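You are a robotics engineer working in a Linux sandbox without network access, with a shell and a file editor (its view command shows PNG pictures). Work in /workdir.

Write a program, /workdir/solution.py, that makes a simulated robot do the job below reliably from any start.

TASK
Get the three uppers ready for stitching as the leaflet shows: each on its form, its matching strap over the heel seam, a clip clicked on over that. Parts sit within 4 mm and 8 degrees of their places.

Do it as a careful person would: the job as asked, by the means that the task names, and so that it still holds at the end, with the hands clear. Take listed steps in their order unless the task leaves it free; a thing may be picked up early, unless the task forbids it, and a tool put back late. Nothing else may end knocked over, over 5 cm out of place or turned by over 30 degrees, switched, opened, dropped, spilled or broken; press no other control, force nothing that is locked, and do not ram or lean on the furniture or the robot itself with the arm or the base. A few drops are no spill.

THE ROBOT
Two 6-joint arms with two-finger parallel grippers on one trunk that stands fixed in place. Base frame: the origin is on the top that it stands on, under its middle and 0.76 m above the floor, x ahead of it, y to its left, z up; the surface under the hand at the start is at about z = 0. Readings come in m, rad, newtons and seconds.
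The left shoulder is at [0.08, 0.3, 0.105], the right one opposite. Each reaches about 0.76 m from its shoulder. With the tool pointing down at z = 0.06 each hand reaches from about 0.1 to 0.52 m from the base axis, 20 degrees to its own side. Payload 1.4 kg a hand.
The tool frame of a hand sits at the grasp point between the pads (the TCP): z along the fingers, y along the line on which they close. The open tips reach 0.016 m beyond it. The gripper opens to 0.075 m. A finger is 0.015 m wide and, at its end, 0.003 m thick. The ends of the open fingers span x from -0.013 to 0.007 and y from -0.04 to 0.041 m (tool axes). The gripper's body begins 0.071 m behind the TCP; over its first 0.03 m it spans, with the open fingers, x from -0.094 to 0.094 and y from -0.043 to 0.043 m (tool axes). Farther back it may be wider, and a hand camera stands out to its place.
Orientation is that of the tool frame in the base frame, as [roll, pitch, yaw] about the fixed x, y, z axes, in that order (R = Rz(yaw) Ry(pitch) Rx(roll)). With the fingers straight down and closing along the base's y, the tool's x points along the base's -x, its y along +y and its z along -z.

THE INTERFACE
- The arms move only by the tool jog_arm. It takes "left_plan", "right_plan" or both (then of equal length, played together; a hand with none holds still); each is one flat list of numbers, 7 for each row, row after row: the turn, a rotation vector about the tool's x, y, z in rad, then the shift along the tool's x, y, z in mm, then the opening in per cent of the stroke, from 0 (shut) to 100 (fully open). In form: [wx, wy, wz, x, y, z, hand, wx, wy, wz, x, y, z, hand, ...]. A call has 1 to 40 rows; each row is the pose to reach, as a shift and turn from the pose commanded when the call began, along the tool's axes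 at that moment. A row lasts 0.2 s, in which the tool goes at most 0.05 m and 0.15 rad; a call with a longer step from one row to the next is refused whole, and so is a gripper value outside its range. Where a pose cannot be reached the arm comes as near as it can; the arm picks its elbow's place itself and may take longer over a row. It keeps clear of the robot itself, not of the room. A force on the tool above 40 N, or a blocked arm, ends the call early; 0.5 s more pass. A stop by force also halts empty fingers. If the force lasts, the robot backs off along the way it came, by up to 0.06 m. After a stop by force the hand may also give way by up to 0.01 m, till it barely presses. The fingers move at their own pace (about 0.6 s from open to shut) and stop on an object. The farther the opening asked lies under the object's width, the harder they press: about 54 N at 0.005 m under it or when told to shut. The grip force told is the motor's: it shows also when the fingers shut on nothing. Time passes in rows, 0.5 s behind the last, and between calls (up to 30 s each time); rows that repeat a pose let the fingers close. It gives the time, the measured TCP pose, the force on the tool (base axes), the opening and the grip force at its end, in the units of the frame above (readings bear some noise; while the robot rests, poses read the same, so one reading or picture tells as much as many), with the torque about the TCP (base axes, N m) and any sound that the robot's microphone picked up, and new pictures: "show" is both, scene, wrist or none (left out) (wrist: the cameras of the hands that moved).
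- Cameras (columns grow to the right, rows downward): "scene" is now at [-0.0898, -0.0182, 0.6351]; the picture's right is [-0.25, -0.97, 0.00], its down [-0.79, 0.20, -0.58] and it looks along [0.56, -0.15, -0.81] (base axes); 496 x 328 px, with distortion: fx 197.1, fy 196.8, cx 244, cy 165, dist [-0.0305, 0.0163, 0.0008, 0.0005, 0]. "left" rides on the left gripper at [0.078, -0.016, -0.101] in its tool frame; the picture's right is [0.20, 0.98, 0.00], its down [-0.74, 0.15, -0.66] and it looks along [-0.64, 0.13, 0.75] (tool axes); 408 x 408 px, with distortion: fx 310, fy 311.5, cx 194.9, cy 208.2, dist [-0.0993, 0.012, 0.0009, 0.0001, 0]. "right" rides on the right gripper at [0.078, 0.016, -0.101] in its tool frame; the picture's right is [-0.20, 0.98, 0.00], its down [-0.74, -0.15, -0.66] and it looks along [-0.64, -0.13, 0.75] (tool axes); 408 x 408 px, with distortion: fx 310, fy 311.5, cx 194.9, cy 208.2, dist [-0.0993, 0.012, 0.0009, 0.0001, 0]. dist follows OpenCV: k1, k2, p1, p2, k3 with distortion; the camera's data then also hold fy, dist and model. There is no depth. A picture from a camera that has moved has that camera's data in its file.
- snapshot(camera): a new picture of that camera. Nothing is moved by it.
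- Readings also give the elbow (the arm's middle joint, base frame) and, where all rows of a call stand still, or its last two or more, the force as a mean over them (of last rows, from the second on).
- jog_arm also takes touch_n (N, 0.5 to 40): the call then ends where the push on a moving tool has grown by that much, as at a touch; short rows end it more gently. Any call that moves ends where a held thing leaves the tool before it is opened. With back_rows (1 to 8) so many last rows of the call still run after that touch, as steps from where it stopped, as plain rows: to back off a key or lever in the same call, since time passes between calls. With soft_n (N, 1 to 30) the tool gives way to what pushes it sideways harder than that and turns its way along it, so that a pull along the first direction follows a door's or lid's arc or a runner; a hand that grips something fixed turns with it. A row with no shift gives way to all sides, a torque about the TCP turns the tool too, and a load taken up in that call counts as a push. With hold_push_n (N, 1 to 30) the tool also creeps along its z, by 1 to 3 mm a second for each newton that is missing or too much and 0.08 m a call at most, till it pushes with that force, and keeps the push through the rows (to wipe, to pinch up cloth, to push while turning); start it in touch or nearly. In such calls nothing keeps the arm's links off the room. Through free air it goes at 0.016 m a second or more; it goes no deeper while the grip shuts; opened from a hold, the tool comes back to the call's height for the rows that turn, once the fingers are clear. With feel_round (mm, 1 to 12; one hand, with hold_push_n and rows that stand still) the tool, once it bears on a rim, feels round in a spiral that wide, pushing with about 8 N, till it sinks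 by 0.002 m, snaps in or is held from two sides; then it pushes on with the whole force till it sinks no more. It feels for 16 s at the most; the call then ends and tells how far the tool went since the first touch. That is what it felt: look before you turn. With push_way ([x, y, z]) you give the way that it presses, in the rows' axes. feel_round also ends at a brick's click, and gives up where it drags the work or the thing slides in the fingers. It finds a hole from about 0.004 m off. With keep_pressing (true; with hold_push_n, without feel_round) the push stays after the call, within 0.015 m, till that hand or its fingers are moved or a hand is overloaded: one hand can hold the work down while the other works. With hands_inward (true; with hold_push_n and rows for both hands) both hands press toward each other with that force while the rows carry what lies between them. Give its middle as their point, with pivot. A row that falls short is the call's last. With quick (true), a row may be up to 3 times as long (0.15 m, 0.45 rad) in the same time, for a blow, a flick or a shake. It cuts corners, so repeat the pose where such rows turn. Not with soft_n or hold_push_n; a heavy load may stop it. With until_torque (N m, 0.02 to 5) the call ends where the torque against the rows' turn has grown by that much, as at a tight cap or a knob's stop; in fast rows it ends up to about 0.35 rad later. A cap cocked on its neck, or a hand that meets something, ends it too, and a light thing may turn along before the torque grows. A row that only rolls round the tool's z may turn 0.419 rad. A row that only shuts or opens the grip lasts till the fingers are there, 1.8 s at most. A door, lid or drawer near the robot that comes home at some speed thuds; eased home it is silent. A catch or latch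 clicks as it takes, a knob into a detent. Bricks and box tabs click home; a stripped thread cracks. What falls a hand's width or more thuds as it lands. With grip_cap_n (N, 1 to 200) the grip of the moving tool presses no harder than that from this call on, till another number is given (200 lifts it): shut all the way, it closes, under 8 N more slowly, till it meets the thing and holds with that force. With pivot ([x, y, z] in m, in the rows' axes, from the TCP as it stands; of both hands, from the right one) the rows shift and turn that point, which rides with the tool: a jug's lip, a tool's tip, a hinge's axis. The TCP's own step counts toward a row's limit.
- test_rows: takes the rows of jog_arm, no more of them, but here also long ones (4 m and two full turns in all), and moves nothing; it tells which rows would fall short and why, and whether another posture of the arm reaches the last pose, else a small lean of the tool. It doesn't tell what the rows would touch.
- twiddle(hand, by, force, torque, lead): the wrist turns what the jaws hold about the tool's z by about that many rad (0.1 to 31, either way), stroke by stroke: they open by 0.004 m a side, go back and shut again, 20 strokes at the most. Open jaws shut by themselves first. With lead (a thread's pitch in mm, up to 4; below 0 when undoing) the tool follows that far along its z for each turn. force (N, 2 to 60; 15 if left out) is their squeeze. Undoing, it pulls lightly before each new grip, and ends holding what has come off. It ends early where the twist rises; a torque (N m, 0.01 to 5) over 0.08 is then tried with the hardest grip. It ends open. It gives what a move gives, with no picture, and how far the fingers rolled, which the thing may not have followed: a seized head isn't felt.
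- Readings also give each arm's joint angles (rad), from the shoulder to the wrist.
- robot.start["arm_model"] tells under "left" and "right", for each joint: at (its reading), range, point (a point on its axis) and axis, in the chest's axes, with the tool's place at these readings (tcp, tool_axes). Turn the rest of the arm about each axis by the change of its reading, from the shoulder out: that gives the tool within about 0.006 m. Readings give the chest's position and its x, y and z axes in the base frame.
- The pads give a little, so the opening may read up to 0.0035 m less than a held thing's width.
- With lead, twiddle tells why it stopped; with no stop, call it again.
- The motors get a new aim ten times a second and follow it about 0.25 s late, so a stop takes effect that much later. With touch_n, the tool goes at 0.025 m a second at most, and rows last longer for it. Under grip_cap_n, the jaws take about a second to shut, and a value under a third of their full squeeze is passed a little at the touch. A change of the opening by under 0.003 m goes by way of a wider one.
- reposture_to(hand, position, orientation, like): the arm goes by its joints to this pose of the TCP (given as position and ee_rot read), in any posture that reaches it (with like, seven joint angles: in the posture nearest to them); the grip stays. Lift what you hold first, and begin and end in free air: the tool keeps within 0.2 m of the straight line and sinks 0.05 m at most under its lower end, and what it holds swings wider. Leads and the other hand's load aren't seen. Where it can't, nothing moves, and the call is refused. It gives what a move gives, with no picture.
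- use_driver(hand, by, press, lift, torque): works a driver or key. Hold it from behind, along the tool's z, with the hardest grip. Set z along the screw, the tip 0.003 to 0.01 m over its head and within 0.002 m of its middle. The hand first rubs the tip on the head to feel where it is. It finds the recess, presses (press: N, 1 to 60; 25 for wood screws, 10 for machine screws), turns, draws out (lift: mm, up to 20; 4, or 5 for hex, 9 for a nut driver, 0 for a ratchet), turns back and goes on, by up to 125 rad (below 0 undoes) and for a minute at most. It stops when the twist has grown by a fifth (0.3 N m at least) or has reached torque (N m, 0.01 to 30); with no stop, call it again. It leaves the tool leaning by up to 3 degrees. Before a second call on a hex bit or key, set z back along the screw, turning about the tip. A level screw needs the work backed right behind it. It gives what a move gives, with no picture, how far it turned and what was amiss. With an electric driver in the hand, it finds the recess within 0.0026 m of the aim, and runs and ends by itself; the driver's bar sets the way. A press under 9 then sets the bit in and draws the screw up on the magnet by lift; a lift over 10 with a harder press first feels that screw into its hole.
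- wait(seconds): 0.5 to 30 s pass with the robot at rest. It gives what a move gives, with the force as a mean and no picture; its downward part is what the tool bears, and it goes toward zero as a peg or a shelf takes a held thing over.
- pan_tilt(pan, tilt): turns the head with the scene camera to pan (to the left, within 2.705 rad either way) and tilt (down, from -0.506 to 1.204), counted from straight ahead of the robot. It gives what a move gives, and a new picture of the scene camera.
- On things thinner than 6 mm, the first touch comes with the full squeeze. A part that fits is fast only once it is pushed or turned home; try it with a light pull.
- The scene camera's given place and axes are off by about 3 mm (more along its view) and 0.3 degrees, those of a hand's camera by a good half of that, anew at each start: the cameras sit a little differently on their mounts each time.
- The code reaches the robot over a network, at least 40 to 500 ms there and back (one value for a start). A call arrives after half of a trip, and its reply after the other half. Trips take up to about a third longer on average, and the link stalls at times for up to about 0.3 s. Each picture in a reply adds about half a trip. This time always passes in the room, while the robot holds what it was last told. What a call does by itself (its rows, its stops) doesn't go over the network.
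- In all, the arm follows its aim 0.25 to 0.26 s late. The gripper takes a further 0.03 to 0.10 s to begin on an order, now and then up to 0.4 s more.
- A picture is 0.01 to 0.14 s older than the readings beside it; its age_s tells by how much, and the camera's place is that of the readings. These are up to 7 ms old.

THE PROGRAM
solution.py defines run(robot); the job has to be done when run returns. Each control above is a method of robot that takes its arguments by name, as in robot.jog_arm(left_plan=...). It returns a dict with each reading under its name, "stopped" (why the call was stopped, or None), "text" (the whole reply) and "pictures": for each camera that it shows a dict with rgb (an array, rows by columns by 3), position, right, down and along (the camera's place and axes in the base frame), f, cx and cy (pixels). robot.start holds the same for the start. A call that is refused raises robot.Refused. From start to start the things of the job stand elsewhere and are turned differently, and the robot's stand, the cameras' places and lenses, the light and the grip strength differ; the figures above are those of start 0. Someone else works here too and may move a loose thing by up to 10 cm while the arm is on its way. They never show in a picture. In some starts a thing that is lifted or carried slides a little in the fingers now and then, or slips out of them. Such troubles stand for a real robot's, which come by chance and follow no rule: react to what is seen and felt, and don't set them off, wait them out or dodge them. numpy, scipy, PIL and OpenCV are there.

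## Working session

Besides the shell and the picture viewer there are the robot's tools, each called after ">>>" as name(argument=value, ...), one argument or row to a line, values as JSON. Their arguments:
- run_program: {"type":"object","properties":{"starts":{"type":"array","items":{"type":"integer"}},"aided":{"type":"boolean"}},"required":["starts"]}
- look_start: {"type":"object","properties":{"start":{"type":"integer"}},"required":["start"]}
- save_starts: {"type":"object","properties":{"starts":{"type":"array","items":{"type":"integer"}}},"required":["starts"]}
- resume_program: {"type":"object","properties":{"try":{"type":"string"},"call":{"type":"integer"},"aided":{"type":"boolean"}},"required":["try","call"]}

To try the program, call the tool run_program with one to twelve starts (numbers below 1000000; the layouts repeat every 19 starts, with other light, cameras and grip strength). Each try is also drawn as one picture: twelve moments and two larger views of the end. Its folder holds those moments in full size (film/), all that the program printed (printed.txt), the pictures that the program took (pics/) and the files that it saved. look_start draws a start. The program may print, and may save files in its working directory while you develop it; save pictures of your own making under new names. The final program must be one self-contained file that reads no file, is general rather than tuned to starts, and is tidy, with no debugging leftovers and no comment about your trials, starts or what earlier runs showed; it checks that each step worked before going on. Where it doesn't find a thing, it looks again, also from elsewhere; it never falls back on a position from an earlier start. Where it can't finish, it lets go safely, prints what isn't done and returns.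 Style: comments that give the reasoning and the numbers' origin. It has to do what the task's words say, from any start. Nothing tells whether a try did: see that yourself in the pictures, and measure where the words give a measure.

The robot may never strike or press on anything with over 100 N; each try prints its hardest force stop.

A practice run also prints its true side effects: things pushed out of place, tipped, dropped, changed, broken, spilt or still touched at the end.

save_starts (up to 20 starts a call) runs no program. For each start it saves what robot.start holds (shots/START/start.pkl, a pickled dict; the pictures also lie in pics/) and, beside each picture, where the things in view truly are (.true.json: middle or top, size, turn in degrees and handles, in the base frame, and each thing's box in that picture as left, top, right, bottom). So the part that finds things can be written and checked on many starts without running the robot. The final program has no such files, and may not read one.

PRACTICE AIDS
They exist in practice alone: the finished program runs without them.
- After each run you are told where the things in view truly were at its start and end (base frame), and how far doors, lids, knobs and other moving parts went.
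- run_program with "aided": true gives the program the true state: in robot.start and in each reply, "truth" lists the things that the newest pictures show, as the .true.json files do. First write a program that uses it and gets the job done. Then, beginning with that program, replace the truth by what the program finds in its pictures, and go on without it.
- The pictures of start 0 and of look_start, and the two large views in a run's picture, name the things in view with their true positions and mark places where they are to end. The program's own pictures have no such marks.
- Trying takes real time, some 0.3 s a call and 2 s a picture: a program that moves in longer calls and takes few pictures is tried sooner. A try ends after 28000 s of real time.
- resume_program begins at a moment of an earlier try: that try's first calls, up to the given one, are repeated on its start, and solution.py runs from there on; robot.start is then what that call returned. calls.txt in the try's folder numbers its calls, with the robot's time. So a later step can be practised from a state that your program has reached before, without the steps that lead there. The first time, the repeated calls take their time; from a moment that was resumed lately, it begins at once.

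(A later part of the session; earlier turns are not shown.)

View /workdir/v/a.png

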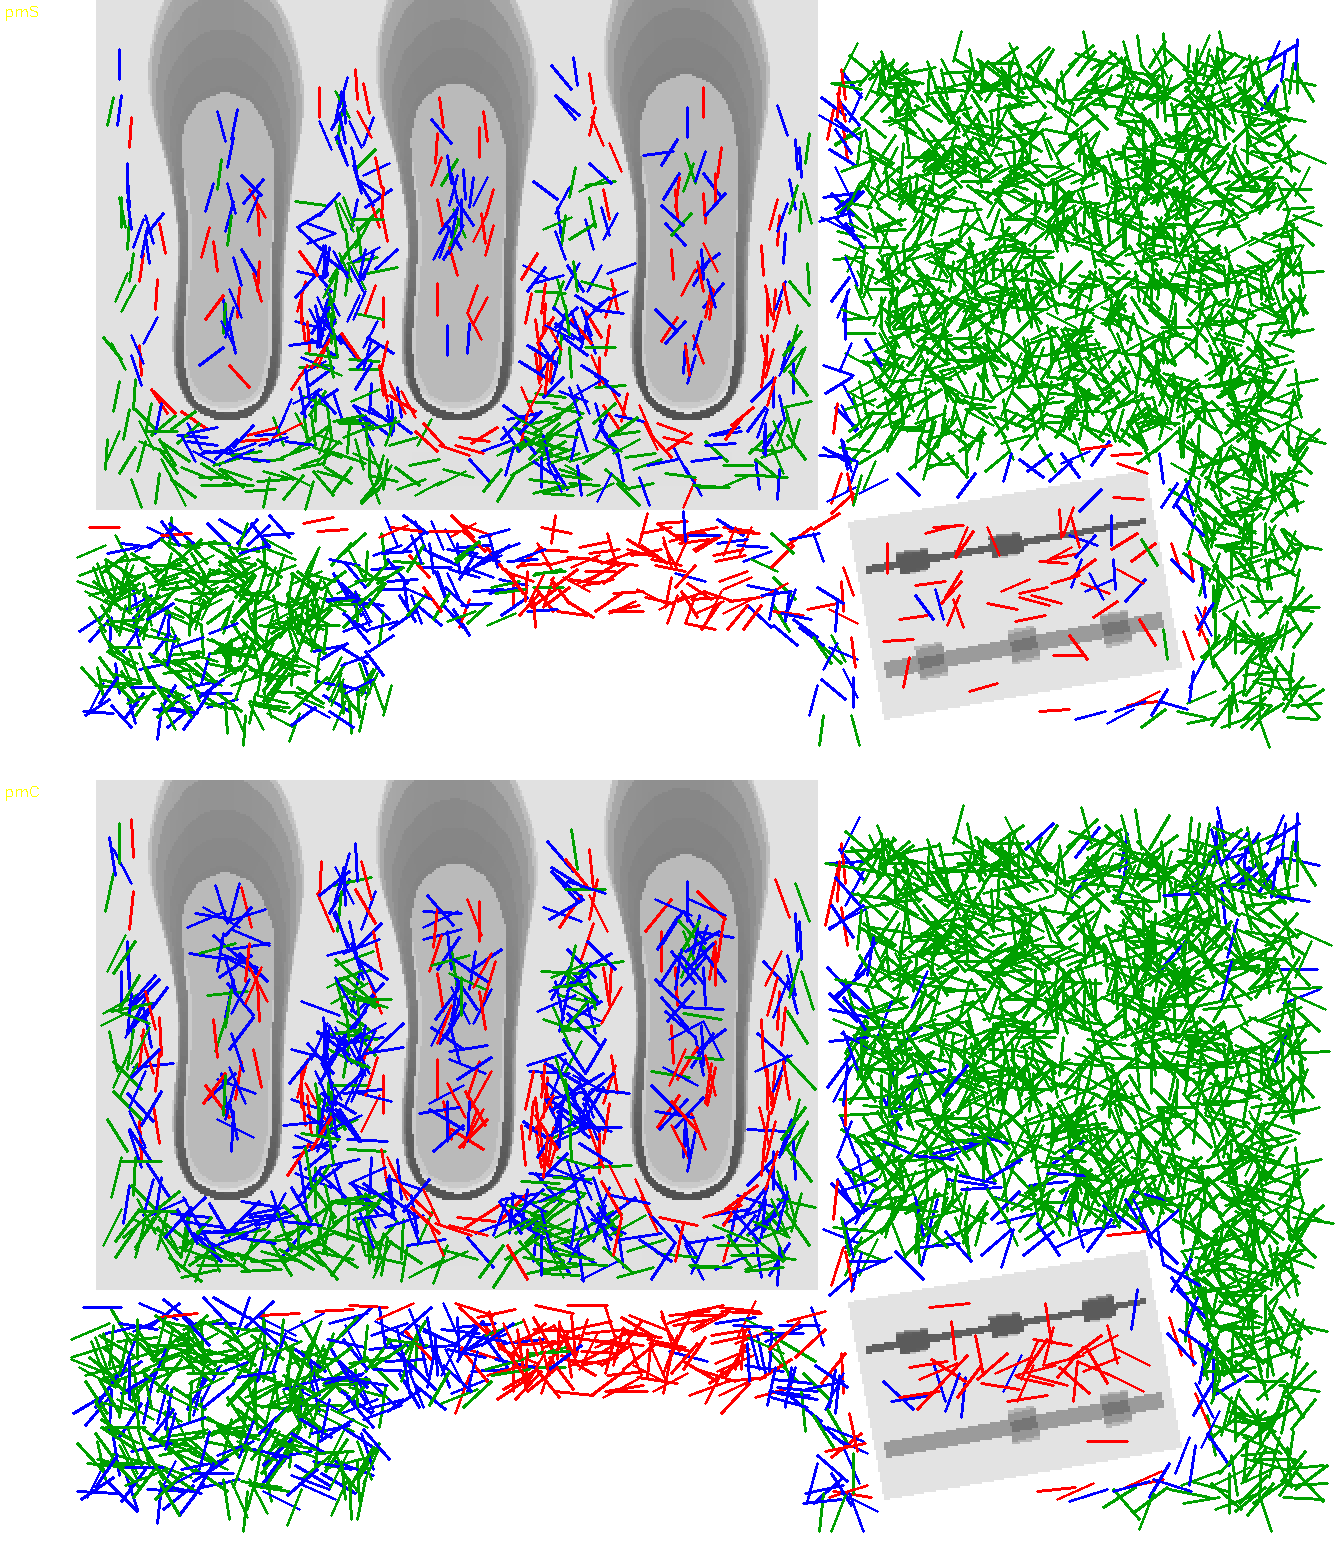

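```bash
cd /workdir && ls && wc -l src/*.py
```

```text
ba.py
bak
build.py
dbg.py
dev.py
dry.py
dryall.sh
ed.py
errmodel.py
ev.sh
ex1.py
ex2.py
ex3.py
ex4.py
fing_fit.pkl
fing_fit2.pkl
fit_fing.py
fit_fing2.py
fit_holder.py
fit_shape.py
fit_up.py
holder_fit.pkl
kin.py
lay.py
lib0.py
lib1.py
main.py
mont.py
off.py
pickmap.py
pics
reach.py
replay.py
runs
shapes0.py
shapes1.py
shots
show.py
solution.py
src
start0
t1.py
t10.py
t2.py
t3.py
t4.py
t5.py
t6.py
t7.py
t8.py
t9.py
up_fit.pkl
v
vis.py
  140 src/p1_geom.py
  160 src/p2_shapes.py
  183 src/p3_vision.py
  190 src/p4_belief.py
  158 src/p4b_kinds.py
  192 src/p5_motion.py
  191 src/p6_cell.py
  127 src/p7_plan.py
  166 src/p8_watch.py
  209 src/p9_job.py
 1716 total
```

```bash
cd /workdir && cat src/p1_geom.py src/p2_shapes.py
```

```text
"""Put three uppers on their forms, hang the matching strap over each heel seam, clip it on.

The parts fit with about a millimetre of play, while the arm's readings are off by several
millimetres and degrees.  So nothing is done by the readings alone: models of the parts are
fitted to the colour borders in the pictures, and one Kalman filter keeps the arms' errors
and the parts' poses together.  Every step is checked in a new picture before the next.

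Lengths are in m and angles in rad unless marked.  A pose is a 4 x 4 matrix.
"""
import contextlib
import functools
import itertools
from collections import Counter, namedtuple

import cv2
import numpy as np
from scipy.interpolate import CubicSpline
from scipy.spatial.transform import Rotation

MM = 1e-3
DEG = np.pi / 180
X, Y, Z = range(3)


# ------------------------------------------------------------------------------------ poses

def shift(x=0., y=0., z=0.):
    T = np.eye(4)
    T[:3, 3] = x, y, z
    return T


def turn(axis, angle):
    T = np.eye(4)
    a, b = (axis + 1) % 3, (axis + 2) % 3
    T[a, a] = T[b, b] = np.cos(angle)
    T[b, a] = np.sin(angle)
    T[a, b] = -T[b, a]
    return T


def step(x):
    """The pose for a shift x[:3] and a rotation vector x[3:]."""
    T = shift(*x[:3])
    T[:3, :3] = cv2.Rodrigues(np.asarray(x[3:], float))[0]
    return T


def gap(A, B):
    """The step that leads from pose A to pose B, in A's axes."""
    D = inverse(A) @ B
    return np.r_[D[:3, 3], Rotation.from_matrix(D[:3, :3]).as_rotvec()]


def inverse(T):
    back = np.eye(4)
    back[:3, :3] = T[:3, :3].T
    back[:3, 3] = -T[:3, :3].T @ T[:3, 3]
    return back


def moved(T, points):
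    """Points carried by a pose, or by each of a stack of poses."""
    offset = T[:3, 3] if T.ndim == 2 else T[..., None, :3, 3]
    return np.asarray(points, float) @ T[..., :3, :3].swapaxes(-1, -2) + offset


def frame(right, along, position):
    """A camera's pose from its rounded axes."""
    u, _, v = np.linalg.svd(np.c_[right, np.cross(along, right), along])
    T = shift(*position)
    T[:3, :3] = u @ v
    return T


def pointing(yaw, lean=0.):
    """Fingers down and leaning (degrees) away from the hand's camera, which looks toward yaw."""
    return turn(Z, yaw * DEG) @ turn(Y, np.pi - lean * DEG)


def heading(T):
    return np.arctan2(T[1, 0], T[0, 0])


def levelled(T, height=0.):
    return shift(T[0, 3], T[1, 3], height) @ turn(Z, heading(T))


def up(T, height):
    return shift(z=height) @ T


def apart(A, B):
    """The distance and the angle between two poses."""
    return np.linalg.norm(gap(A, B).reshape(2, 3), axis=1)


def ramp(x, low, high):
    return np.clip((x - low) / (high - low), 0, 1)


# ------------------------------------------------------------------------------- kinematics
# Link lengths and joint ranges as robot.start["arm_model"] gives them, without its fixed joint.

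UPPER_ARM, FOREARM, FOREARM_BEND, WRIST, HAND, CRANK = 0.264, 0.25224, 0.24017, 0.07395, 0.1663, 0.044
# An elbow within 0.25 rad of straight counts as out of reach: there the tool is hard to steer.
JOINT_LOW = np.array([-2.583, -1.536, FOREARM_BEND + 0.25, -1.536, -1.536, -2.059])
JOINT_HIGH = np.array([3.019, 2.059, 3.054, 1.536, 1.536, 2.059])
SHOULDER = {"left": np.array([0.06, 0.3, 0.105]), "right": np.array([0.06, -0.3, 0.105])}
LINKS = [((0, 0, 0), Z), ((0.02, 0, 0), Y), ((0, 0, UPPER_ARM), Y), ((-0.06, 0, 0.245), Y),
         ((0, 0, WRIST), X), ((0, 0, 0), Z)]


def chain(side, joints):
    """The poses of the six joints and of the tool."""
    poses = [shift(*SHOULDER[side])]
    for (offset, axis), angle in zip(LINKS, joints):
        poses.append(poses[-1] @ shift(*offset) @ turn(axis, angle))
    return poses[1:] + [poses[-1] @ shift(CRANK, 0, HAND)]


def solve_joints(side, T):
    """The joint angles for a tool pose, or for each of a stack of poses."""
    x, y, z = np.moveaxis(T[..., :3, :] @ [-CRANK, 0, -HAND, 1] - SHOULDER[side], -1, 0)  # the wrist
    swing = np.arctan2(y, x)
    pitch = np.arctan2(np.cos(swing) * T[..., 0, 2] + np.sin(swing) * T[..., 1, 2], T[..., 2, 2]) % (2 * np.pi)
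    aside = [np.cos(swing) * T[..., 1, axis] - np.sin(swing) * T[..., 0, axis] for axis in (X, Y, Z)]
    out, high = np.hypot(x, y) - 0.02 - WRIST * np.sin(pitch), z - WRIST * np.cos(pitch)
    bend = np.arccos(np.clip((out ** 2 + high ** 2 - UPPER_ARM ** 2 - FOREARM ** 2) / (2 * UPPER_ARM * FOREARM), -1, 1))
    shoulder = np.arctan2(out, high) - np.arctan2(FOREARM * np.sin(bend), UPPER_ARM + FOREARM * np.cos(bend))
    elbow = bend + FOREARM_BEND
    return np.stack([swing, shoulder, elbow, pitch - shoulder - elbow,
                     -np.arcsin(np.clip(aside[Z], -1, 1)), np.arctan2(aside[X], aside[Y])], -1)


def joint_margin(joints):
    """By how much the joints stay inside their ranges."""
    return np.minimum(joints - JOINT_LOW, JOINT_HIGH - joints).min(-1)


# ----------------------------------------------------------------------------------- shapes
# All sizes (mm) were measured by fitting these meshes to pictures of the hand cameras.
# Each part's y points toward the toe when it is in its place, its z up.

# Paints.  TAN is a strap's inner face.  UNSURE may look like wood or black: the holder's mirroring
# plate, and the shaded inside of an upper.  PLAIN is any other colour.
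YELLOW, RED, BLUE, BLACK, WOOD, TAN, FINGER, UNSURE, PLAIN = range(9)
NAMES = {RED: "red", BLACK: "black", BLUE: "blue"}
SIZE = {RED: 0.972, BLACK: 1.0, BLUE: 1.028}  # sizes 36, 37 and 38, by their lengths

# Round an upper of size 37, from the heel: foot x, y; rim x, y, z; then the two inner control
# points of the wall's Bezier curve: out and up from the foot, out and down from the rim.
UPPER = np.array([
    [-1.3, -119.8, -2.0, -120.2, 55.2, 0.4, 18.1, -0.6, 17.8],
    [16.2, -113.5, 15.0, -114.2, 55.0, -0.1, 18.1, -0.1, 17.7],
    [24.9, -95.8, 22.6, -97.1, 51.9, -0.4, 18.0, 1.8, 17.8],
    [26.9, -65.6, 24.0, -71.7, 45.6, -0.3, 16.9, 1.3, 15.9],
    [28.3, -25.6, 24.3, -41.2, 39.8, -0.4, 15.7, 2.5, 13.1],
    [33.9, 14.6, 25.5, -11.1, 36.3, -0.7, 15.3, 3.5, 8.8],
    [37.6, 49.2, 24.8, 16.2, 34.6, -0.1, 15.5, 6.9, 5.1],
    [28.9, 85.5, 18.1, 37.1, 34.8, 0.1, 15.8, 17.0, 3.8],
    [12.6, 110.1, 7.7, 47.5, 35.9, 0.7, 16.7, 27.0, 1.9],
    [-5.8, 118.9, -3.0, 50.6, 36.0, 1.1, 19.0, 32.4, 0.5],
    [-22.7, 112.5, -12.9, 47.8, 36.0, 1.3, 18.0, 27.0, 1.0],
    [-36.8, 88.6, -23.3, 37.8, 35.6, 0.4, 15.0, 16.0, 2.8],
    [-41.8, 51.7, -27.9, 17.8, 34.8, -0.1, 14.9, 5.7, 3.6],
    [-33.8, 16.8, -25.7, -9.6, 36.8, -0.8, 15.1, 2.0, 8.0],
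    [-26.4, -23.7, -24.7, -39.4, 40.5, -0.4, 15.7, 1.1, 13.0],
    [-28.5, -64.5, -26.6, -70.7, 45.9, 0.0, 16.9, 0.6, 16.0],
    [-28.1, -95.5, -26.0, -97.1, 51.8, 0.1, 18.0, 0.8, 18.0],
    [-19.1, -113.5, -18.7, -114.0, 54.9, 0.4, 18.1, -0.2, 17.9]])
WALL = 2.3
# Round the foot of its form, in the seated upper's axes; and the form's inset at each height.
FORM = np.array([
    [-3.4, -114.7], [12.3, -110.3], [20.6, -94.8], [22.7, -65.8], [24.2, -25.6], [29.9, 15.0],
    [33.6, 48.6], [24.7, 83.8], [9.3, 106.3], [-5.6, 113.9], [-19.1, 108.5], [-32.2, 86.2],
    [-37.2, 50.9], [-29.5, 17.6], [-22.6, -22.4], [-24.7, -62.9], [-24.8, -92.7], [-17.9, -108.9]])
FORM_INSET = [(0, 0), (0.6, 3.4), (3.3, 8.9), (10.6, 15.4)]
# The centre lines of a strap and of half a clip: y, z and width, from the inside of the fold.
STRAP = [(-4.4, -44.0, 9.0), (-3.4, -38.3, 9.7), (-3.3, -1.1, 15), (-2.6, 0.3, 15), (-1.2, 0.9, 15),
         (1.2, 0.9, 15), (2.6, 0.3, 15), (3.3, -1.1, 15), (3.5, -16.9, 15), (4.5, -21.8, 15)]
STRAP_THICKNESS = 1.9
CLIP = [(7.0, -16.5, 13), (5.7, -10.7, 13), (5.7, -1.2, 13), (5.1, 0.2, 13), (3.7, 0.8, 13)]
# Cuts through a finger in tool axes: z, x from and to, y from and to (from the pad).
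FINGER_CUTS = [(-55.5, -56, 6.9, 3.5, 25.9), (-28.3, -43.7, 6.9, 1.8, 14.4), (-11.7, -28.9, 6.9, 0.9, 7.6),
               (0.8, -17.5, 6.9, 0.1, 5.5), (13.9, -5.7, 6.9, 0, 3.1), (15.9, -3.8, 6.6, 0.1, 2.6)]

BOARD_TOP = 12.1
# Where the uppers sit on the board: 115.3 apart, red on the left, their heels in one line.
SEAT = {paint: shift(((k - 1) * 115.3 + 2) * MM, 113 * (SIZE[paint] - 1) * MM, BOARD_TOP * MM)
        for k, paint in enumerate([RED, BLACK, BLUE])}
# Where straps hang on the holder's plate and clips sit on its rail.
STRAP_SLOTS = [shift(x * MM, 25.1 * MM, 63.7 * MM) for x in (-47, 0, 47)]
CLIP_SLOTS = [shift(x * MM, -25.3 * MM, 39.8 * MM) for x in (-47, 0, 47)]


class Mesh:
    """A closed surface of painted triangles."""

    def __init__(self, points, faces, paint):
        self.points, self.faces, self.paint = points, faces, paint
        edges = np.sort(np.concatenate([faces[:, [0, 1]], faces[:, [1, 2]], faces[:, [2, 0]]]), 1)
        order = np.lexsort(edges.T)
        self.edges = edges[order][::2]
        self.sides = np.tile(np.arange(len(faces)), 3)[order].reshape(-1, 2)  # an edge's two faces

    def __add__(self, other):
        return Mesh(np.vstack([self.points, other.points]),
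                    np.vstack([self.faces, other.faces + len(self.points)]), np.r_[self.paint, other.paint])

    def placed(self, T):
        return Mesh(moved(T, self.points), self.faces, self.paint)


def loft(rings, paint, hoop=False):
    """A skin over rings of points (mm), capped at both ends or closed to a hoop."""
    rings = np.asarray(rings, float) * MM
    count, size, _ = rings.shape
    points = rings.reshape(-1, 3)
    bands = count if hoop else count - 1
    band, k = np.divmod(np.arange(bands * size), size)
    a, b, c, d = [(band + i) % count * size + (k + j) % size for i in (0, 1) for j in (0, 1)]
    faces = np.vstack([np.c_[a, b, d], np.c_[a, d, c]])
    paints = np.tile(np.broadcast_to(paint, bands)[band], 2)
    if not hoop:
        k, last, hub = np.arange(size), (count - 1) * size, np.full(size, len(points))
        faces = np.vstack([faces, np.c_[(k + 1) % size, k, hub], np.c_[last + k, last + (k + 1) % size, hub + 1]])
        points = np.vstack([points, rings[0].mean(0), rings[-1].mean(0)])
        paints = np.r_[paints, [paint] * 2 * size]
    return Mesh(points, faces if np.linalg.det(points[faces]).sum() > 0 else faces[:, ::-1], paints)


def block(x, y, z, paint=PLAIN):
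    return loft([[(x[0], y[0], h), (x[1], y[0], h), (x[1], y[1], h), (x[0], y[1], h)] for h in z], paint)


def ribbon(line, thickness, paint):
    across = np.gradient(np.array(line)[:, :2], axis=0)[:, ::-1] * [-1, 1]
    across *= thickness / 2 / np.linalg.norm(across, axis=1)[:, None]
    return loft([[(-w / 2, y + a, z + b), (w / 2, y + a, z + b), (w / 2, y - a, z - b), (-w / 2, y - a, z - b)]
                 for (y, z, w), (a, b) in zip(line, across)], paint)


def smoothed(table, factor):
    spline = CubicSpline(np.arange(len(table) + 1), np.vstack([table, table[:1]]), bc_type="periodic")
    return spline(np.arange(len(table) * factor) / factor)


def outward(ring):
    along = np.roll(ring, -1, 0) - np.roll(ring, 1, 0)
    return np.c_[along[:, 1], -along[:, 0], 0 * along[:, 0]] / np.hypot(along[:, 0], along[:, 1])[:, None]


def upper_mesh(paint):
    t = smoothed(UPPER, 4)
    up = np.array([0, 0, 1.])
    foot, rim = np.c_[t[:, :2], 0 * t[:, 0]], t[:, 2:5]
    low = foot + outward(foot) * t[:, 5:6] + up * t[:, 6:7]
    high = rim + outward(rim) * t[:, 7:8] - up * t[:, 8:9]
    outside = [(1 - v) ** 3 * foot + 3 * v * (1 - v) ** 2 * low + 3 * v * v * (1 - v) * high + v ** 3 * rim
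               for v in (0, 0.15, 0.3, 0.5, 0.7, 0.85, 1)]
    edge = [rim - outward(rim) * WALL * part + up * z for part, z in [(0.3, 0.9), (0.7, 0.9), (1, 0), (1, -1.3)]]
    lining = [outside[3] - outward(foot) * WALL - 2 * up, foot - outward(foot) * WALL]
    shell = loft(np.array(outside + edge + lining) * SIZE[paint], [paint] * 10 + [UNSURE] * 2 + [paint], hoop=True)
    return shell + loft([lining[1][::2] * SIZE[paint] + up * z for z in (0, 0.1)], UNSURE)


def board_mesh():
    mesh = block((-180, 180), (-165, 140), (0, BOARD_TOP - 0.2))
    for paint, seat in SEAT.items():
        foot = np.c_[smoothed(FORM, 3) * SIZE[paint], np.zeros(3 * len(FORM))]
        mesh += loft([foot - outward(foot) * inset + [0, 0, z] for inset, z in FORM_INSET], WOOD).placed(seat)
        tag = block((-23.8, 20), (-152.6, -136.8), (BOARD_TOP - 0.1, BOARD_TOP + 0.1), paint)
        mesh += tag.placed(shift(seat[0, 3]))
    return mesh


def holder_mesh():
    return (block((-75, 75), (-50, 50), (0, 11.1), WOOD) + block((-70.3, 70.3), (-29, -21.8), (10, 39.8), WOOD)
            + block((-70.5, 70.5), (23.8, 26.3), (10, 63.7), UNSURE))


def strap_mesh(paint):
    mesh = ribbon(STRAP, STRAP_THICKNESS, paint)
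    mesh.paint[2:8 * (len(STRAP) - 1):4] = TAN  # the third side of each band
    return mesh


def clip_mesh():
    bow = [(-y, z, w) for y, z, w in CLIP] + CLIP[::-1]
    return ribbon(bow, 1.8, YELLOW) + block((-6, 6), (-2.45, 2.45), (0.8, 14.9), YELLOW)


def fingers_mesh(width):
    one, other = [loft([[(a, way * c, z), (b, way * c, z), (b, way * d, z), (a, way * d, z)]
                        for z, a, b, c, d in FINGER_CUTS], FINGER).placed(shift(0, way * width / 2))
                  for way in (1, -1)]
    return one + other
```

```bash
cd /workdir && cat src/p3_vision.py src/p4_belief.py
```

```text
# --------------------------------------------------------------------------------- pictures

class View:
    """A picture, its lens, and for each paint a map (0 to 1) of how much a pixel looks like it."""

    def __init__(self, picture):
        self.rgb = picture["rgb"].astype(np.float32)
        self.size = np.array(self.rgb.shape[1::-1])
        self.focal = np.array([picture["f"], picture.get("fy", picture["f"])])
        self.centre = np.array([picture["cx"], picture["cy"]])
        self.dist = np.array(picture.get("dist", np.zeros(5)), float)
        # Light and colour cast vary, so colours count relative to the grey table and board,
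        # which are the brighter pixels without much colour.
        image = cv2.GaussianBlur(self.rgb, (0, 0), 0.6)
        some = image[::3, ::3].reshape(-1, 3) + 1
        grey = (some.mean(1) > np.median(some.mean(1))) & (some.max(1) < 1.45 * some.min(1))
        image /= np.median(some[grey] if grey.sum() > 200 else some, 0)
        r, g, b = np.moveaxis(np.log(image + 0.06), 2, 0)
        # Each ramp spans the gap between that paint's colour ratio and the next paint's.
        red, blue = ramp(r - g, 0.35, 0.75), ramp(b - r, 0.45, 0.9)
        yellow = ramp(g - b - 1.5 * np.maximum(r - g, 0), 0.12, 0.45)  # wood is redder than a clip
        warm = ramp(r - b, 0.15, 0.5)
        self.darkness = ramp(-np.log(image.mean(2) + 0.03), 0.2, 2.0)
        dark = self.darkness * (1 - red) * (1 - blue)
        self.maps = np.stack([yellow, red, blue, dark * (1 - 0.7 * warm), warm * (1 - red) * (1 - yellow),
                              ramp(r - g, 0.07, 0.18) * (1 - red) * (1 - yellow), dark * (1 - warm)]).astype(np.float32)

    def pixel(self, points):
        """Where points in the camera's axes show in the picture."""
        depth = np.maximum(points[..., 2], 1e-3)
        x, y = points[..., 0] / depth, points[..., 1] / depth
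        k1, k2, p1, p2, _ = self.dist
        r = x * x + y * y
        radial = 1 + k1 * r + k2 * r * r
        return self.centre + self.focal * np.stack([x * radial + 2 * p1 * x * y + p2 * (r + 2 * x * x),
                                                    y * radial + p1 * (r + 2 * y * y) + 2 * p2 * x * y], -1)

    def rays(self, pixels):
        flat = (np.asarray(pixels, float).reshape(-1, 1, 2) - self.centre) / self.focal
        flat = cv2.undistortPoints(flat, np.eye(3), self.dist) if len(flat) else flat
        return np.c_[flat.reshape(-1, 2), np.ones(len(flat))]

    def shows(self, points):
        pixel = self.pixel(points)
        ahead = np.hypot(points[..., 0], points[..., 1]) < 1.8 * points[..., 2]  # the lens model holds so far
        return ahead & (pixel > 3).all(-1) & (pixel < self.size - 4).all(-1)


def cast(items, rays):
    """Depth, paint and item number of what each ray meets first; items are (mesh, pose) pairs."""
    depth, paint, owner = np.full(len(rays), 9.), np.full(len(rays), PLAIN), np.full(len(rays), -1)
    for number, (mesh, T) in enumerate(items):
        points = moved(T, mesh.points)
        near = np.arange(len(rays))
        if points[:, 2].min() > 0.01:
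            flat = points[:, :2] / points[:, 2:]
            near = np.flatnonzero(((rays[:, :2] >= flat.min(0)) & (rays[:, :2] <= flat.max(0))).all(1))
        if not len(near) or points[:, 2].max() < 0.01:
            continue
        # A ray meets a triangle if it is a sum of its corners with no negative weight.
        a, b, c = points[mesh.faces.T]
        duals = np.stack([np.cross(b, c), np.cross(c, a), np.cross(a, b)])
        volume = (duals[0] * a).sum(1)
        front = np.flatnonzero(volume < -1e-15)
        duals = (duals[:, front] / volume[front, None]).astype(np.float32)
        some = rays[near].astype(np.float32)
        ray, face = np.nonzero((some @ duals[0].T >= 0) & (some @ duals[1].T >= 0) & (some @ duals[2].T >= 0))
        z = 1 / (some[ray] * duals.sum(0)[face]).sum(1)
        order = np.argsort(-z)  # the nearest hit is written last
        order = order[z[order] < depth[near[ray[order]]]]
        hit = near[ray[order]]
        depth[hit], paint[hit], owner[hit] = z[order], mesh.paint[front[face[order]]], number
    return depth, paint, owner


class Outline:
    """Points, about 3 px apart, on the colour borders that one of the items should show."""

    def __init__(self, view, items, number):
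        mesh, T = items[number]
        points = moved(T, mesh.points)
        front = np.linalg.det(points[mesh.faces]) < 0
        a, b = mesh.sides.T
        edges = mesh.edges[(front[a] != front[b]) | (front[a] & (mesh.paint[a] != mesh.paint[b]))]
        start, end = points[edges.T]
        length = np.minimum(np.linalg.norm(view.pixel(end) - view.pixel(start), axis=1), 450) / 3
        marks = np.arange(0.5, length.sum())
        edge = np.minimum(np.searchsorted(np.cumsum(length), marks), len(length) - 1)
        along = (end - start)[edge]
        spots = end[edge] - along * ((np.cumsum(length)[edge] - marks) / length[edge])[:, None]
        along, spots = along[view.shows(spots)], spots[view.shows(spots)]
        normal = (view.pixel(spots + along * 1e-3) - view.pixel(spots))[:, ::-1] * [-1, 1]
        normal /= np.linalg.norm(normal, axis=1)[:, None] + 1e-12
        rays, aside = spots / spots[:, 2:], np.c_[normal / view.focal, np.zeros(len(spots))]
        probes = np.vstack([rays + px * aside for px in (0, -0.8, 0.8, -1.9, 1.9, -4, 4)])
        depth, paint, owner = [answer.reshape(7, -1) for answer in cast(items, probes)]
        key, other, flip = paint[1:3].min(0), paint[1:3].max(0), paint[2] < paint[1]
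        # A border counts if nothing hides it, its two sides differ and its paint is wider than the
        # blur.  Under 4 px the paint's hue may be lost, and black or wood beside something tan or
        # unsure may not show a border: missing those proves nothing.
        wide, wider = [np.where(flip, paint[k + 1], paint[k]) == key for k in (3, 5)]
        sure = wide & wider & (~np.isin(other, (TAN, UNSURE)) | (key < BLACK))
        keep = ((depth[0] > spots[:, 2] - 1.2 * MM) & (depth[1:3].min(0) > spots[:, 2] - 8 * MM)
                & (owner[1:3] == number).any(0) & (key != other) & (key <= FINGER) & (other != FINGER)
                & (wide | (key == BLACK)))
        normal[flip] *= -1  # it points out of the key paint
        self.view, self.key, self.normal, self.sure = view, key[keep], normal[keep], sure[keep]
        self.dim = (((key == RED) | (key == BLUE)) & ~wider & (other != BLACK))[keep]
        self.points = moved(inverse(T), spots[keep])
        self.slack = np.maximum(1, 0.35 * MM * view.focal[0] / spots[keep, 2])  # px; the meshes are true to 0.35 mm
        self.found, self.clear = view.pixel(spots[keep]), np.zeros(keep.sum())

    def search(self, reach):
        """Find each border in the picture, within about `reach` px, and how clear it is (0 to 1)."""
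        if not len(self.key):
            return
        offsets = np.arange(-int(2 * reach) - 8, int(2 * reach) + 9) * 0.5
        lines = self.found[:, None] + offsets[:, None] * self.normal[:, None]
        tangent = self.normal[:, None, ::-1] * [1, -1]

        def sample(image, which):
            return sum(cv2.remap(image, (lines[which] + d * tangent[which]).astype(np.float32), None,
                                 cv2.INTER_LINEAR, borderMode=cv2.BORDER_REPLICATE) for d in (-1, 0, 1)) / 3

        # The paint's map tells which border is meant ...
        likeness = np.zeros(lines.shape[:2])
        for key in np.unique(self.key):
            likeness[self.key == key] = sample(self.view.maps[key], self.key == key)
        if self.dim.any():
            likeness[self.dim] = np.maximum(likeness[self.dim], 0.8 * sample(self.view.darkness, self.dim))
        drop = likeness[:, 5:-11] - likeness[:, 11:-5]
        row = np.arange(len(lines))
        at = np.argmax(drop * np.exp(-0.5 * (offsets[8:-8] / reach) ** 2), 1)
        clear, at = ramp(drop[row, at], 0.05, 0.3), at + 8
        # ... and the steepest change of the plain colours tells where it is, without the map's bias.
        rgb = sample(self.view.rgb, row)
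        profile = (rgb * (rgb[row, at + 4] - rgb[row, at - 4])[:, None]).sum(2)
        slope = np.zeros_like(profile)
        slope[:, 2:-2] = profile[:, 4:] + profile[:, 3:-1] - profile[:, 1:-3] - profile[:, :-4]
        at += np.argmax(slope[row[:, None], at[:, None] + np.arange(-4, 5)], 1) - 4
        before, peak, after = slope[row, at - 1], slope[row, at], slope[row, at + 1]
        offset = offsets[at] + 0.25 * np.clip((before - after) / np.minimum(before - 2 * peak + after, -1e-6), -2, 2)
        self.found = self.found + offset[:, None] * self.normal
        self.clear = clear * (peak >= np.maximum(before, after))

    def misses(self, T):
        """By how many px the item at pose T misses the borders, and how a step of it changes that."""
        spots = moved(T, self.points)
        pixel = self.view.pixel(spots)
        slope = np.stack([((self.view.pixel(spots + 1e-6 * axis) - pixel) * self.normal).sum(1)
                          for axis in T[:3, :3].T], 1) * 1e6
        return ((pixel - self.found) * self.normal).sum(1), np.c_[slope, np.cross(self.points, slope)]


def scan(view, items, shifts, hidden):
    """How well the items' paints match the picture at each shift (camera axes); 1 is a full match."""
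    points = np.vstack([moved(T, mesh.points) for mesh, T in items])
    if points[:, 2].min() < 0.02:
        return np.full(len(shifts), -1.)
    flat = points[:, :2] / points[:, 2:]
    low, high = flat.min(0), flat.max(0)
    pitch = np.sqrt((high - low).prod()) / 22  # some 250 rays hit the items
    x, y = np.meshgrid(*[np.arange(a - 2 * pitch, b + 2.5 * pitch, pitch) for a, b in zip(low, high)])
    rays = np.c_[x.ravel(), y.ravel(), np.ones(x.size)]
    depth, paint, _ = cast(items, rays)
    near = cv2.erode(depth.reshape(x.shape), np.ones((5, 5))).ravel()
    spots = rays * np.where(depth < 9, depth, near)[:, None]
    score, total = np.zeros(len(shifts)), 0.
    for key in np.unique(paint[paint < FINGER]):
        # The paint should show on its own area and not in a ring round it.  Small patches count
        # by the root of their area, so that a tag or a strap still tells which way a thing faces.
        own = paint == key
        ring = cv2.dilate(own.reshape(x.shape).astype(np.uint8), np.ones((5, 5))).ravel() > 0
        ring &= ~own & ((paint != UNSURE) | (key < BLACK))
        tried = spots[own | ring][None] + shifts[:, None]
        u, v = np.moveaxis(np.clip(view.pixel(tried) + 0.5, 0, view.size - 1).astype(int), 2, 0)
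        likeness = ramp(view.maps[key], 0.4, 0.7)[v, u]  # shadows reach 0.45 in the map of black
        votes = np.where(own[own | ring], 1.5 * likeness - 0.5, -likeness) * view.shows(tried) * ~hidden[v, u]
        score += votes.sum(1) / np.sqrt(own.sum())
        total += np.sqrt(own.sum())
    return score / max(total, 1)


# ----------------------------------------------------------------------------------- belief

def spread(x, y, z, about_x, about_y, about_z):
    """Standard deviations of a pose, given in mm and degrees."""
    return np.r_[np.array([x, y, z]) * MM, np.array([about_x, about_y, about_z]) * DEG]


class Belief:
    """The filter's state: small corrections to the arms, cameras and parts, and their covariance."""

    def __init__(self):
        self.x, self.P = np.zeros(0), np.zeros((0, 0))

    def add(self, sigma):
        slots = slice(len(self.x), len(self.x) + len(sigma))
        self.x, self.P = np.pad(self.x, (0, len(sigma))), np.pad(self.P, (0, len(sigma)))
        self.fade(slots, np.diag(sigma))
        return slots

    def fade(self, slots, root, keep=0.):
        """Forget what is known of these corrections, but for the share `keep`; `root` is that of their covariance."""
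        self.x[slots] *= keep
        self.P[slots] *= keep
        self.P[:, slots] *= keep
        self.P[slots, slots] += root @ root.T * (1 - keep ** 2)

    def updated(self, information, pull):
        return self.x + np.linalg.solve(np.eye(len(self.x)) + self.P @ information, self.P @ pull)


class Part:
    """A rigid thing.  Its pose is its parent's, then `anchor`, then the filter's correction."""

    def __init__(self, belief, name, mesh=None, paint=None, kind=None):
        self.belief, self.name, self.mesh, self.paint, self.kind = belief, name, mesh, paint, kind
        self.parent, self.anchor, self.lost_at = None, None, None  # no anchor: not found yet, or lost
        self.slots, self.sigma = belief.add(np.zeros(6)), np.zeros(6)

    def put(self, parent, anchor, sigma):
        """`sigma` tells how far it may be off, along and about the parent's axes."""
        self.parent, self.anchor, self.sigma = parent, anchor, sigma
        self.belief.fade(self.slots, np.kron(np.eye(2), anchor[:3, :3].T) * sigma)

    def loosen(self, sigma=None):
        """Allow for its having moved since the last picture."""
        self.put(self.parent, self.local(), self.sigma if sigma is None else sigma)

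    def lose(self):
        if self.known():
            self.lost_at = self.pose()
        self.parent, self.anchor = None, None

    def local(self, x=None):
        return self.anchor @ step((self.belief.x if x is None else x)[self.slots])

    def pose(self, x=None):
        return self.parent.pose(x) @ self.local(x) if self.parent else self.local(x)

    def lineage(self):
        return [self] + (self.parent.lineage() if self.parent else [])

    def known(self):
        return all(part.anchor is not None for part in self.lineage())


class Tool(Part):
    """A hand where it truly is, from the joint readings.

    An arm's error is explained to half a millimetre by a shifted and tilted base, an offset
    at each joint and a sag of the elbow and the wrist; the rest is `play`, which changes slowly
    with the posture."""

    PLAY = np.diag(spread(0.6, 0.6, 0.6, 0.2, 0.2, 0.2))

    def __init__(self, belief, side):
        super().__init__(belief, side + " hand")
        self.side, self.anchor, self.joints = side, np.eye(4), np.zeros(6)
        self.play = self.slots
        belief.add(np.r_[spread(3, 3, 3, 0.8, 0.8, 0.5), np.array([1.5, 1.5, 2, 2, 3, 3, 1, 0.3, 0.3]) * DEG])
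        self.slots = slice(self.play.start, len(belief.x))
        belief.fade(self.play, self.PLAY)

    def read(self, T):
        joints = solve_joints(self.side, T)
        self.belief.fade(self.play, self.PLAY, keep=np.exp(-np.sum((joints - self.joints) ** 2)))
        self.joints = joints

    def errors(self, joints, x=None):
        """The poses of the play and of the base, and how far each joint is off its reading."""
        play, base, offsets, sag = np.split((self.belief.x if x is None else x)[self.slots], [6, 12, 18])
        # The levers that gravity has on the elbow and the two wrist joints.
        forearm, hand, roll = joints[..., 1:3].sum(-1), joints[..., 1:4].sum(-1), joints[..., 4]
        levers = np.zeros_like(joints)
        levers[..., 2:5] = np.stack([np.sin(forearm - FOREARM_BEND), np.sin(hand) * np.cos(roll),
                                     np.cos(hand) * np.sin(roll)], -1)
        return step(play), step(base), offsets + np.r_[0, 0, sag, 0] * levers

    def true_pose(self, joints, x=None):
        play, base, off = self.errors(joints, x)
        return base @ chain(self.side, joints + off)[-1] @ play

    def local(self, x=None):
        return self.true_pose(self.joints, x)

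    def joints_for(self, T):
        """The joint readings at which the hand truly is at pose T, or at each of a stack of poses."""
        play, base, _ = self.errors(self.joints)
        joints = solve_joints(self.side, inverse(base) @ T @ inverse(play))
        return joints - self.errors(joints)[2]


class Fit:
    """The filter's update for one picture: `subjects` are fitted, `others` only hide them."""

    # Blur and the meshes' own errors limit what one picture can tell about a part.
    FLOOR = spread(0.2, 0.2, 0.2, 0.15, 0.15, 0.15)

    def __init__(self, view, camera, subjects, others, start=None):
        """`start` is a pose in the camera's axes for the first subject, to begin the fit from."""
        belief = camera.belief
        self.belief, self.view, self.camera, self.subjects = belief, view, camera, subjects

        def poses(x, parts):
            back = inverse(camera.pose(x))
            return [back @ part.pose(x) for part in parts]

        gains = self.gains(camera, poses)
        x = belief.x
        if start is not None:
            weighed = gains[0].T / (10 * self.FLOOR) ** 2
            x = belief.updated(weighed @ gains[0], weighed @ gap(poses(x, subjects)[0], start))
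        reaches = [None] * len(subjects)
        for lap in itertools.count():
            items = list(zip([part.mesh for part in subjects + others], poses(x, subjects + others)))
            self.outlines = [Outline(view, items, k) for k in range(len(subjects))]
            for k, outline in enumerate(self.outlines):
                if lap == 0:  # search as far as the belief leaves open
                    slopes = outline.misses(items[k][1])[1] @ gains[k]
                    doubt = np.sqrt(np.max(((slopes @ belief.P) * slopes).sum(1), initial=0))
                    reaches[k] = np.clip(2 * doubt, 3, 12 if start is None else 7)
                else:
                    reaches[k] = max(2, 0.7 * reaches[k])
                outline.search(reaches[k])
            for _ in range(3):
                self.information, pull = self.evidence(poses(x, subjects), gains, reaches)
                x = belief.updated(self.information, pull + self.information @ (x - belief.x))
            if lap > 1 and max(reaches) == 2:
                break
        self.x = x
        self.shown, self.matched = {}, {}
        for part, outline, T in zip(subjects, self.outlines, poses(x, subjects)):
            matched = (abs(outline.misses(T)[0]) < outline.slack) & (outline.clear > 0.3)
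            self.shown[part], self.matched[part] = np.sum(matched | outline.sure), np.sum(matched)

    def gains(self, camera, poses):
        """How each correction moves each subject as the camera sees it."""
        x = self.belief.x
        gains = np.zeros((len(self.subjects), 6, len(x)))
        backs = [inverse(T) for T in poses(x, self.subjects)]
        for link in {link for part in self.subjects + [camera] for link in part.lineage()}:
            for slot in range(link.slots.start, link.slots.stop):
                nudged = x + 1e-4 * (np.arange(len(x)) == slot)
                for k, T in enumerate(poses(nudged, self.subjects)):
                    D = (backs[k] @ T) * 1e4
                    gains[k, :, slot] = D[0, 3], D[1, 3], D[2, 3], D[2, 1], D[0, 2], D[1, 0]
        return gains

    def evidence(self, poses, gains, reaches):
        information, pull = 0, 0
        for outline, T, gain, reach in zip(self.outlines, poses, gains, reaches):
            miss, slope = outline.misses(T)
            # Borders scatter by 0.5 px; far ones are mostly wrong ones and count little.
            weight = outline.clear / (1 + (miss / outline.slack / max(0.4, 0.2 * reach)) ** 2) / (0.5 * outline.slack) ** 2
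            # Blur may also move all of a part's borders outward, by 0.2 px.
            slope = np.c_[slope, np.ones(len(miss))]
            sharp = slope.T @ (slope * weight[:, None])
            soften = np.linalg.inv(np.eye(7) + sharp * np.r_[self.FLOOR, 0.2] ** 2)
            information += gain.T @ (soften @ sharp)[:6, :6] @ gain
            pull -= gain.T @ (soften @ slope.T @ (weight * miss))[:6]
        return information, pull

    def share(self, part):
        """The share of the part's borders that the picture bears out; a few borders prove nothing."""
        return self.matched.get(part, 0) / max(self.shown.get(part, 0), 12)

    def accept(self):
        P = np.linalg.solve(np.eye(len(self.x)) + self.belief.P @ self.information, self.belief.P)
        self.belief.x, self.belief.P = self.x, (P + P.T) / 2
```

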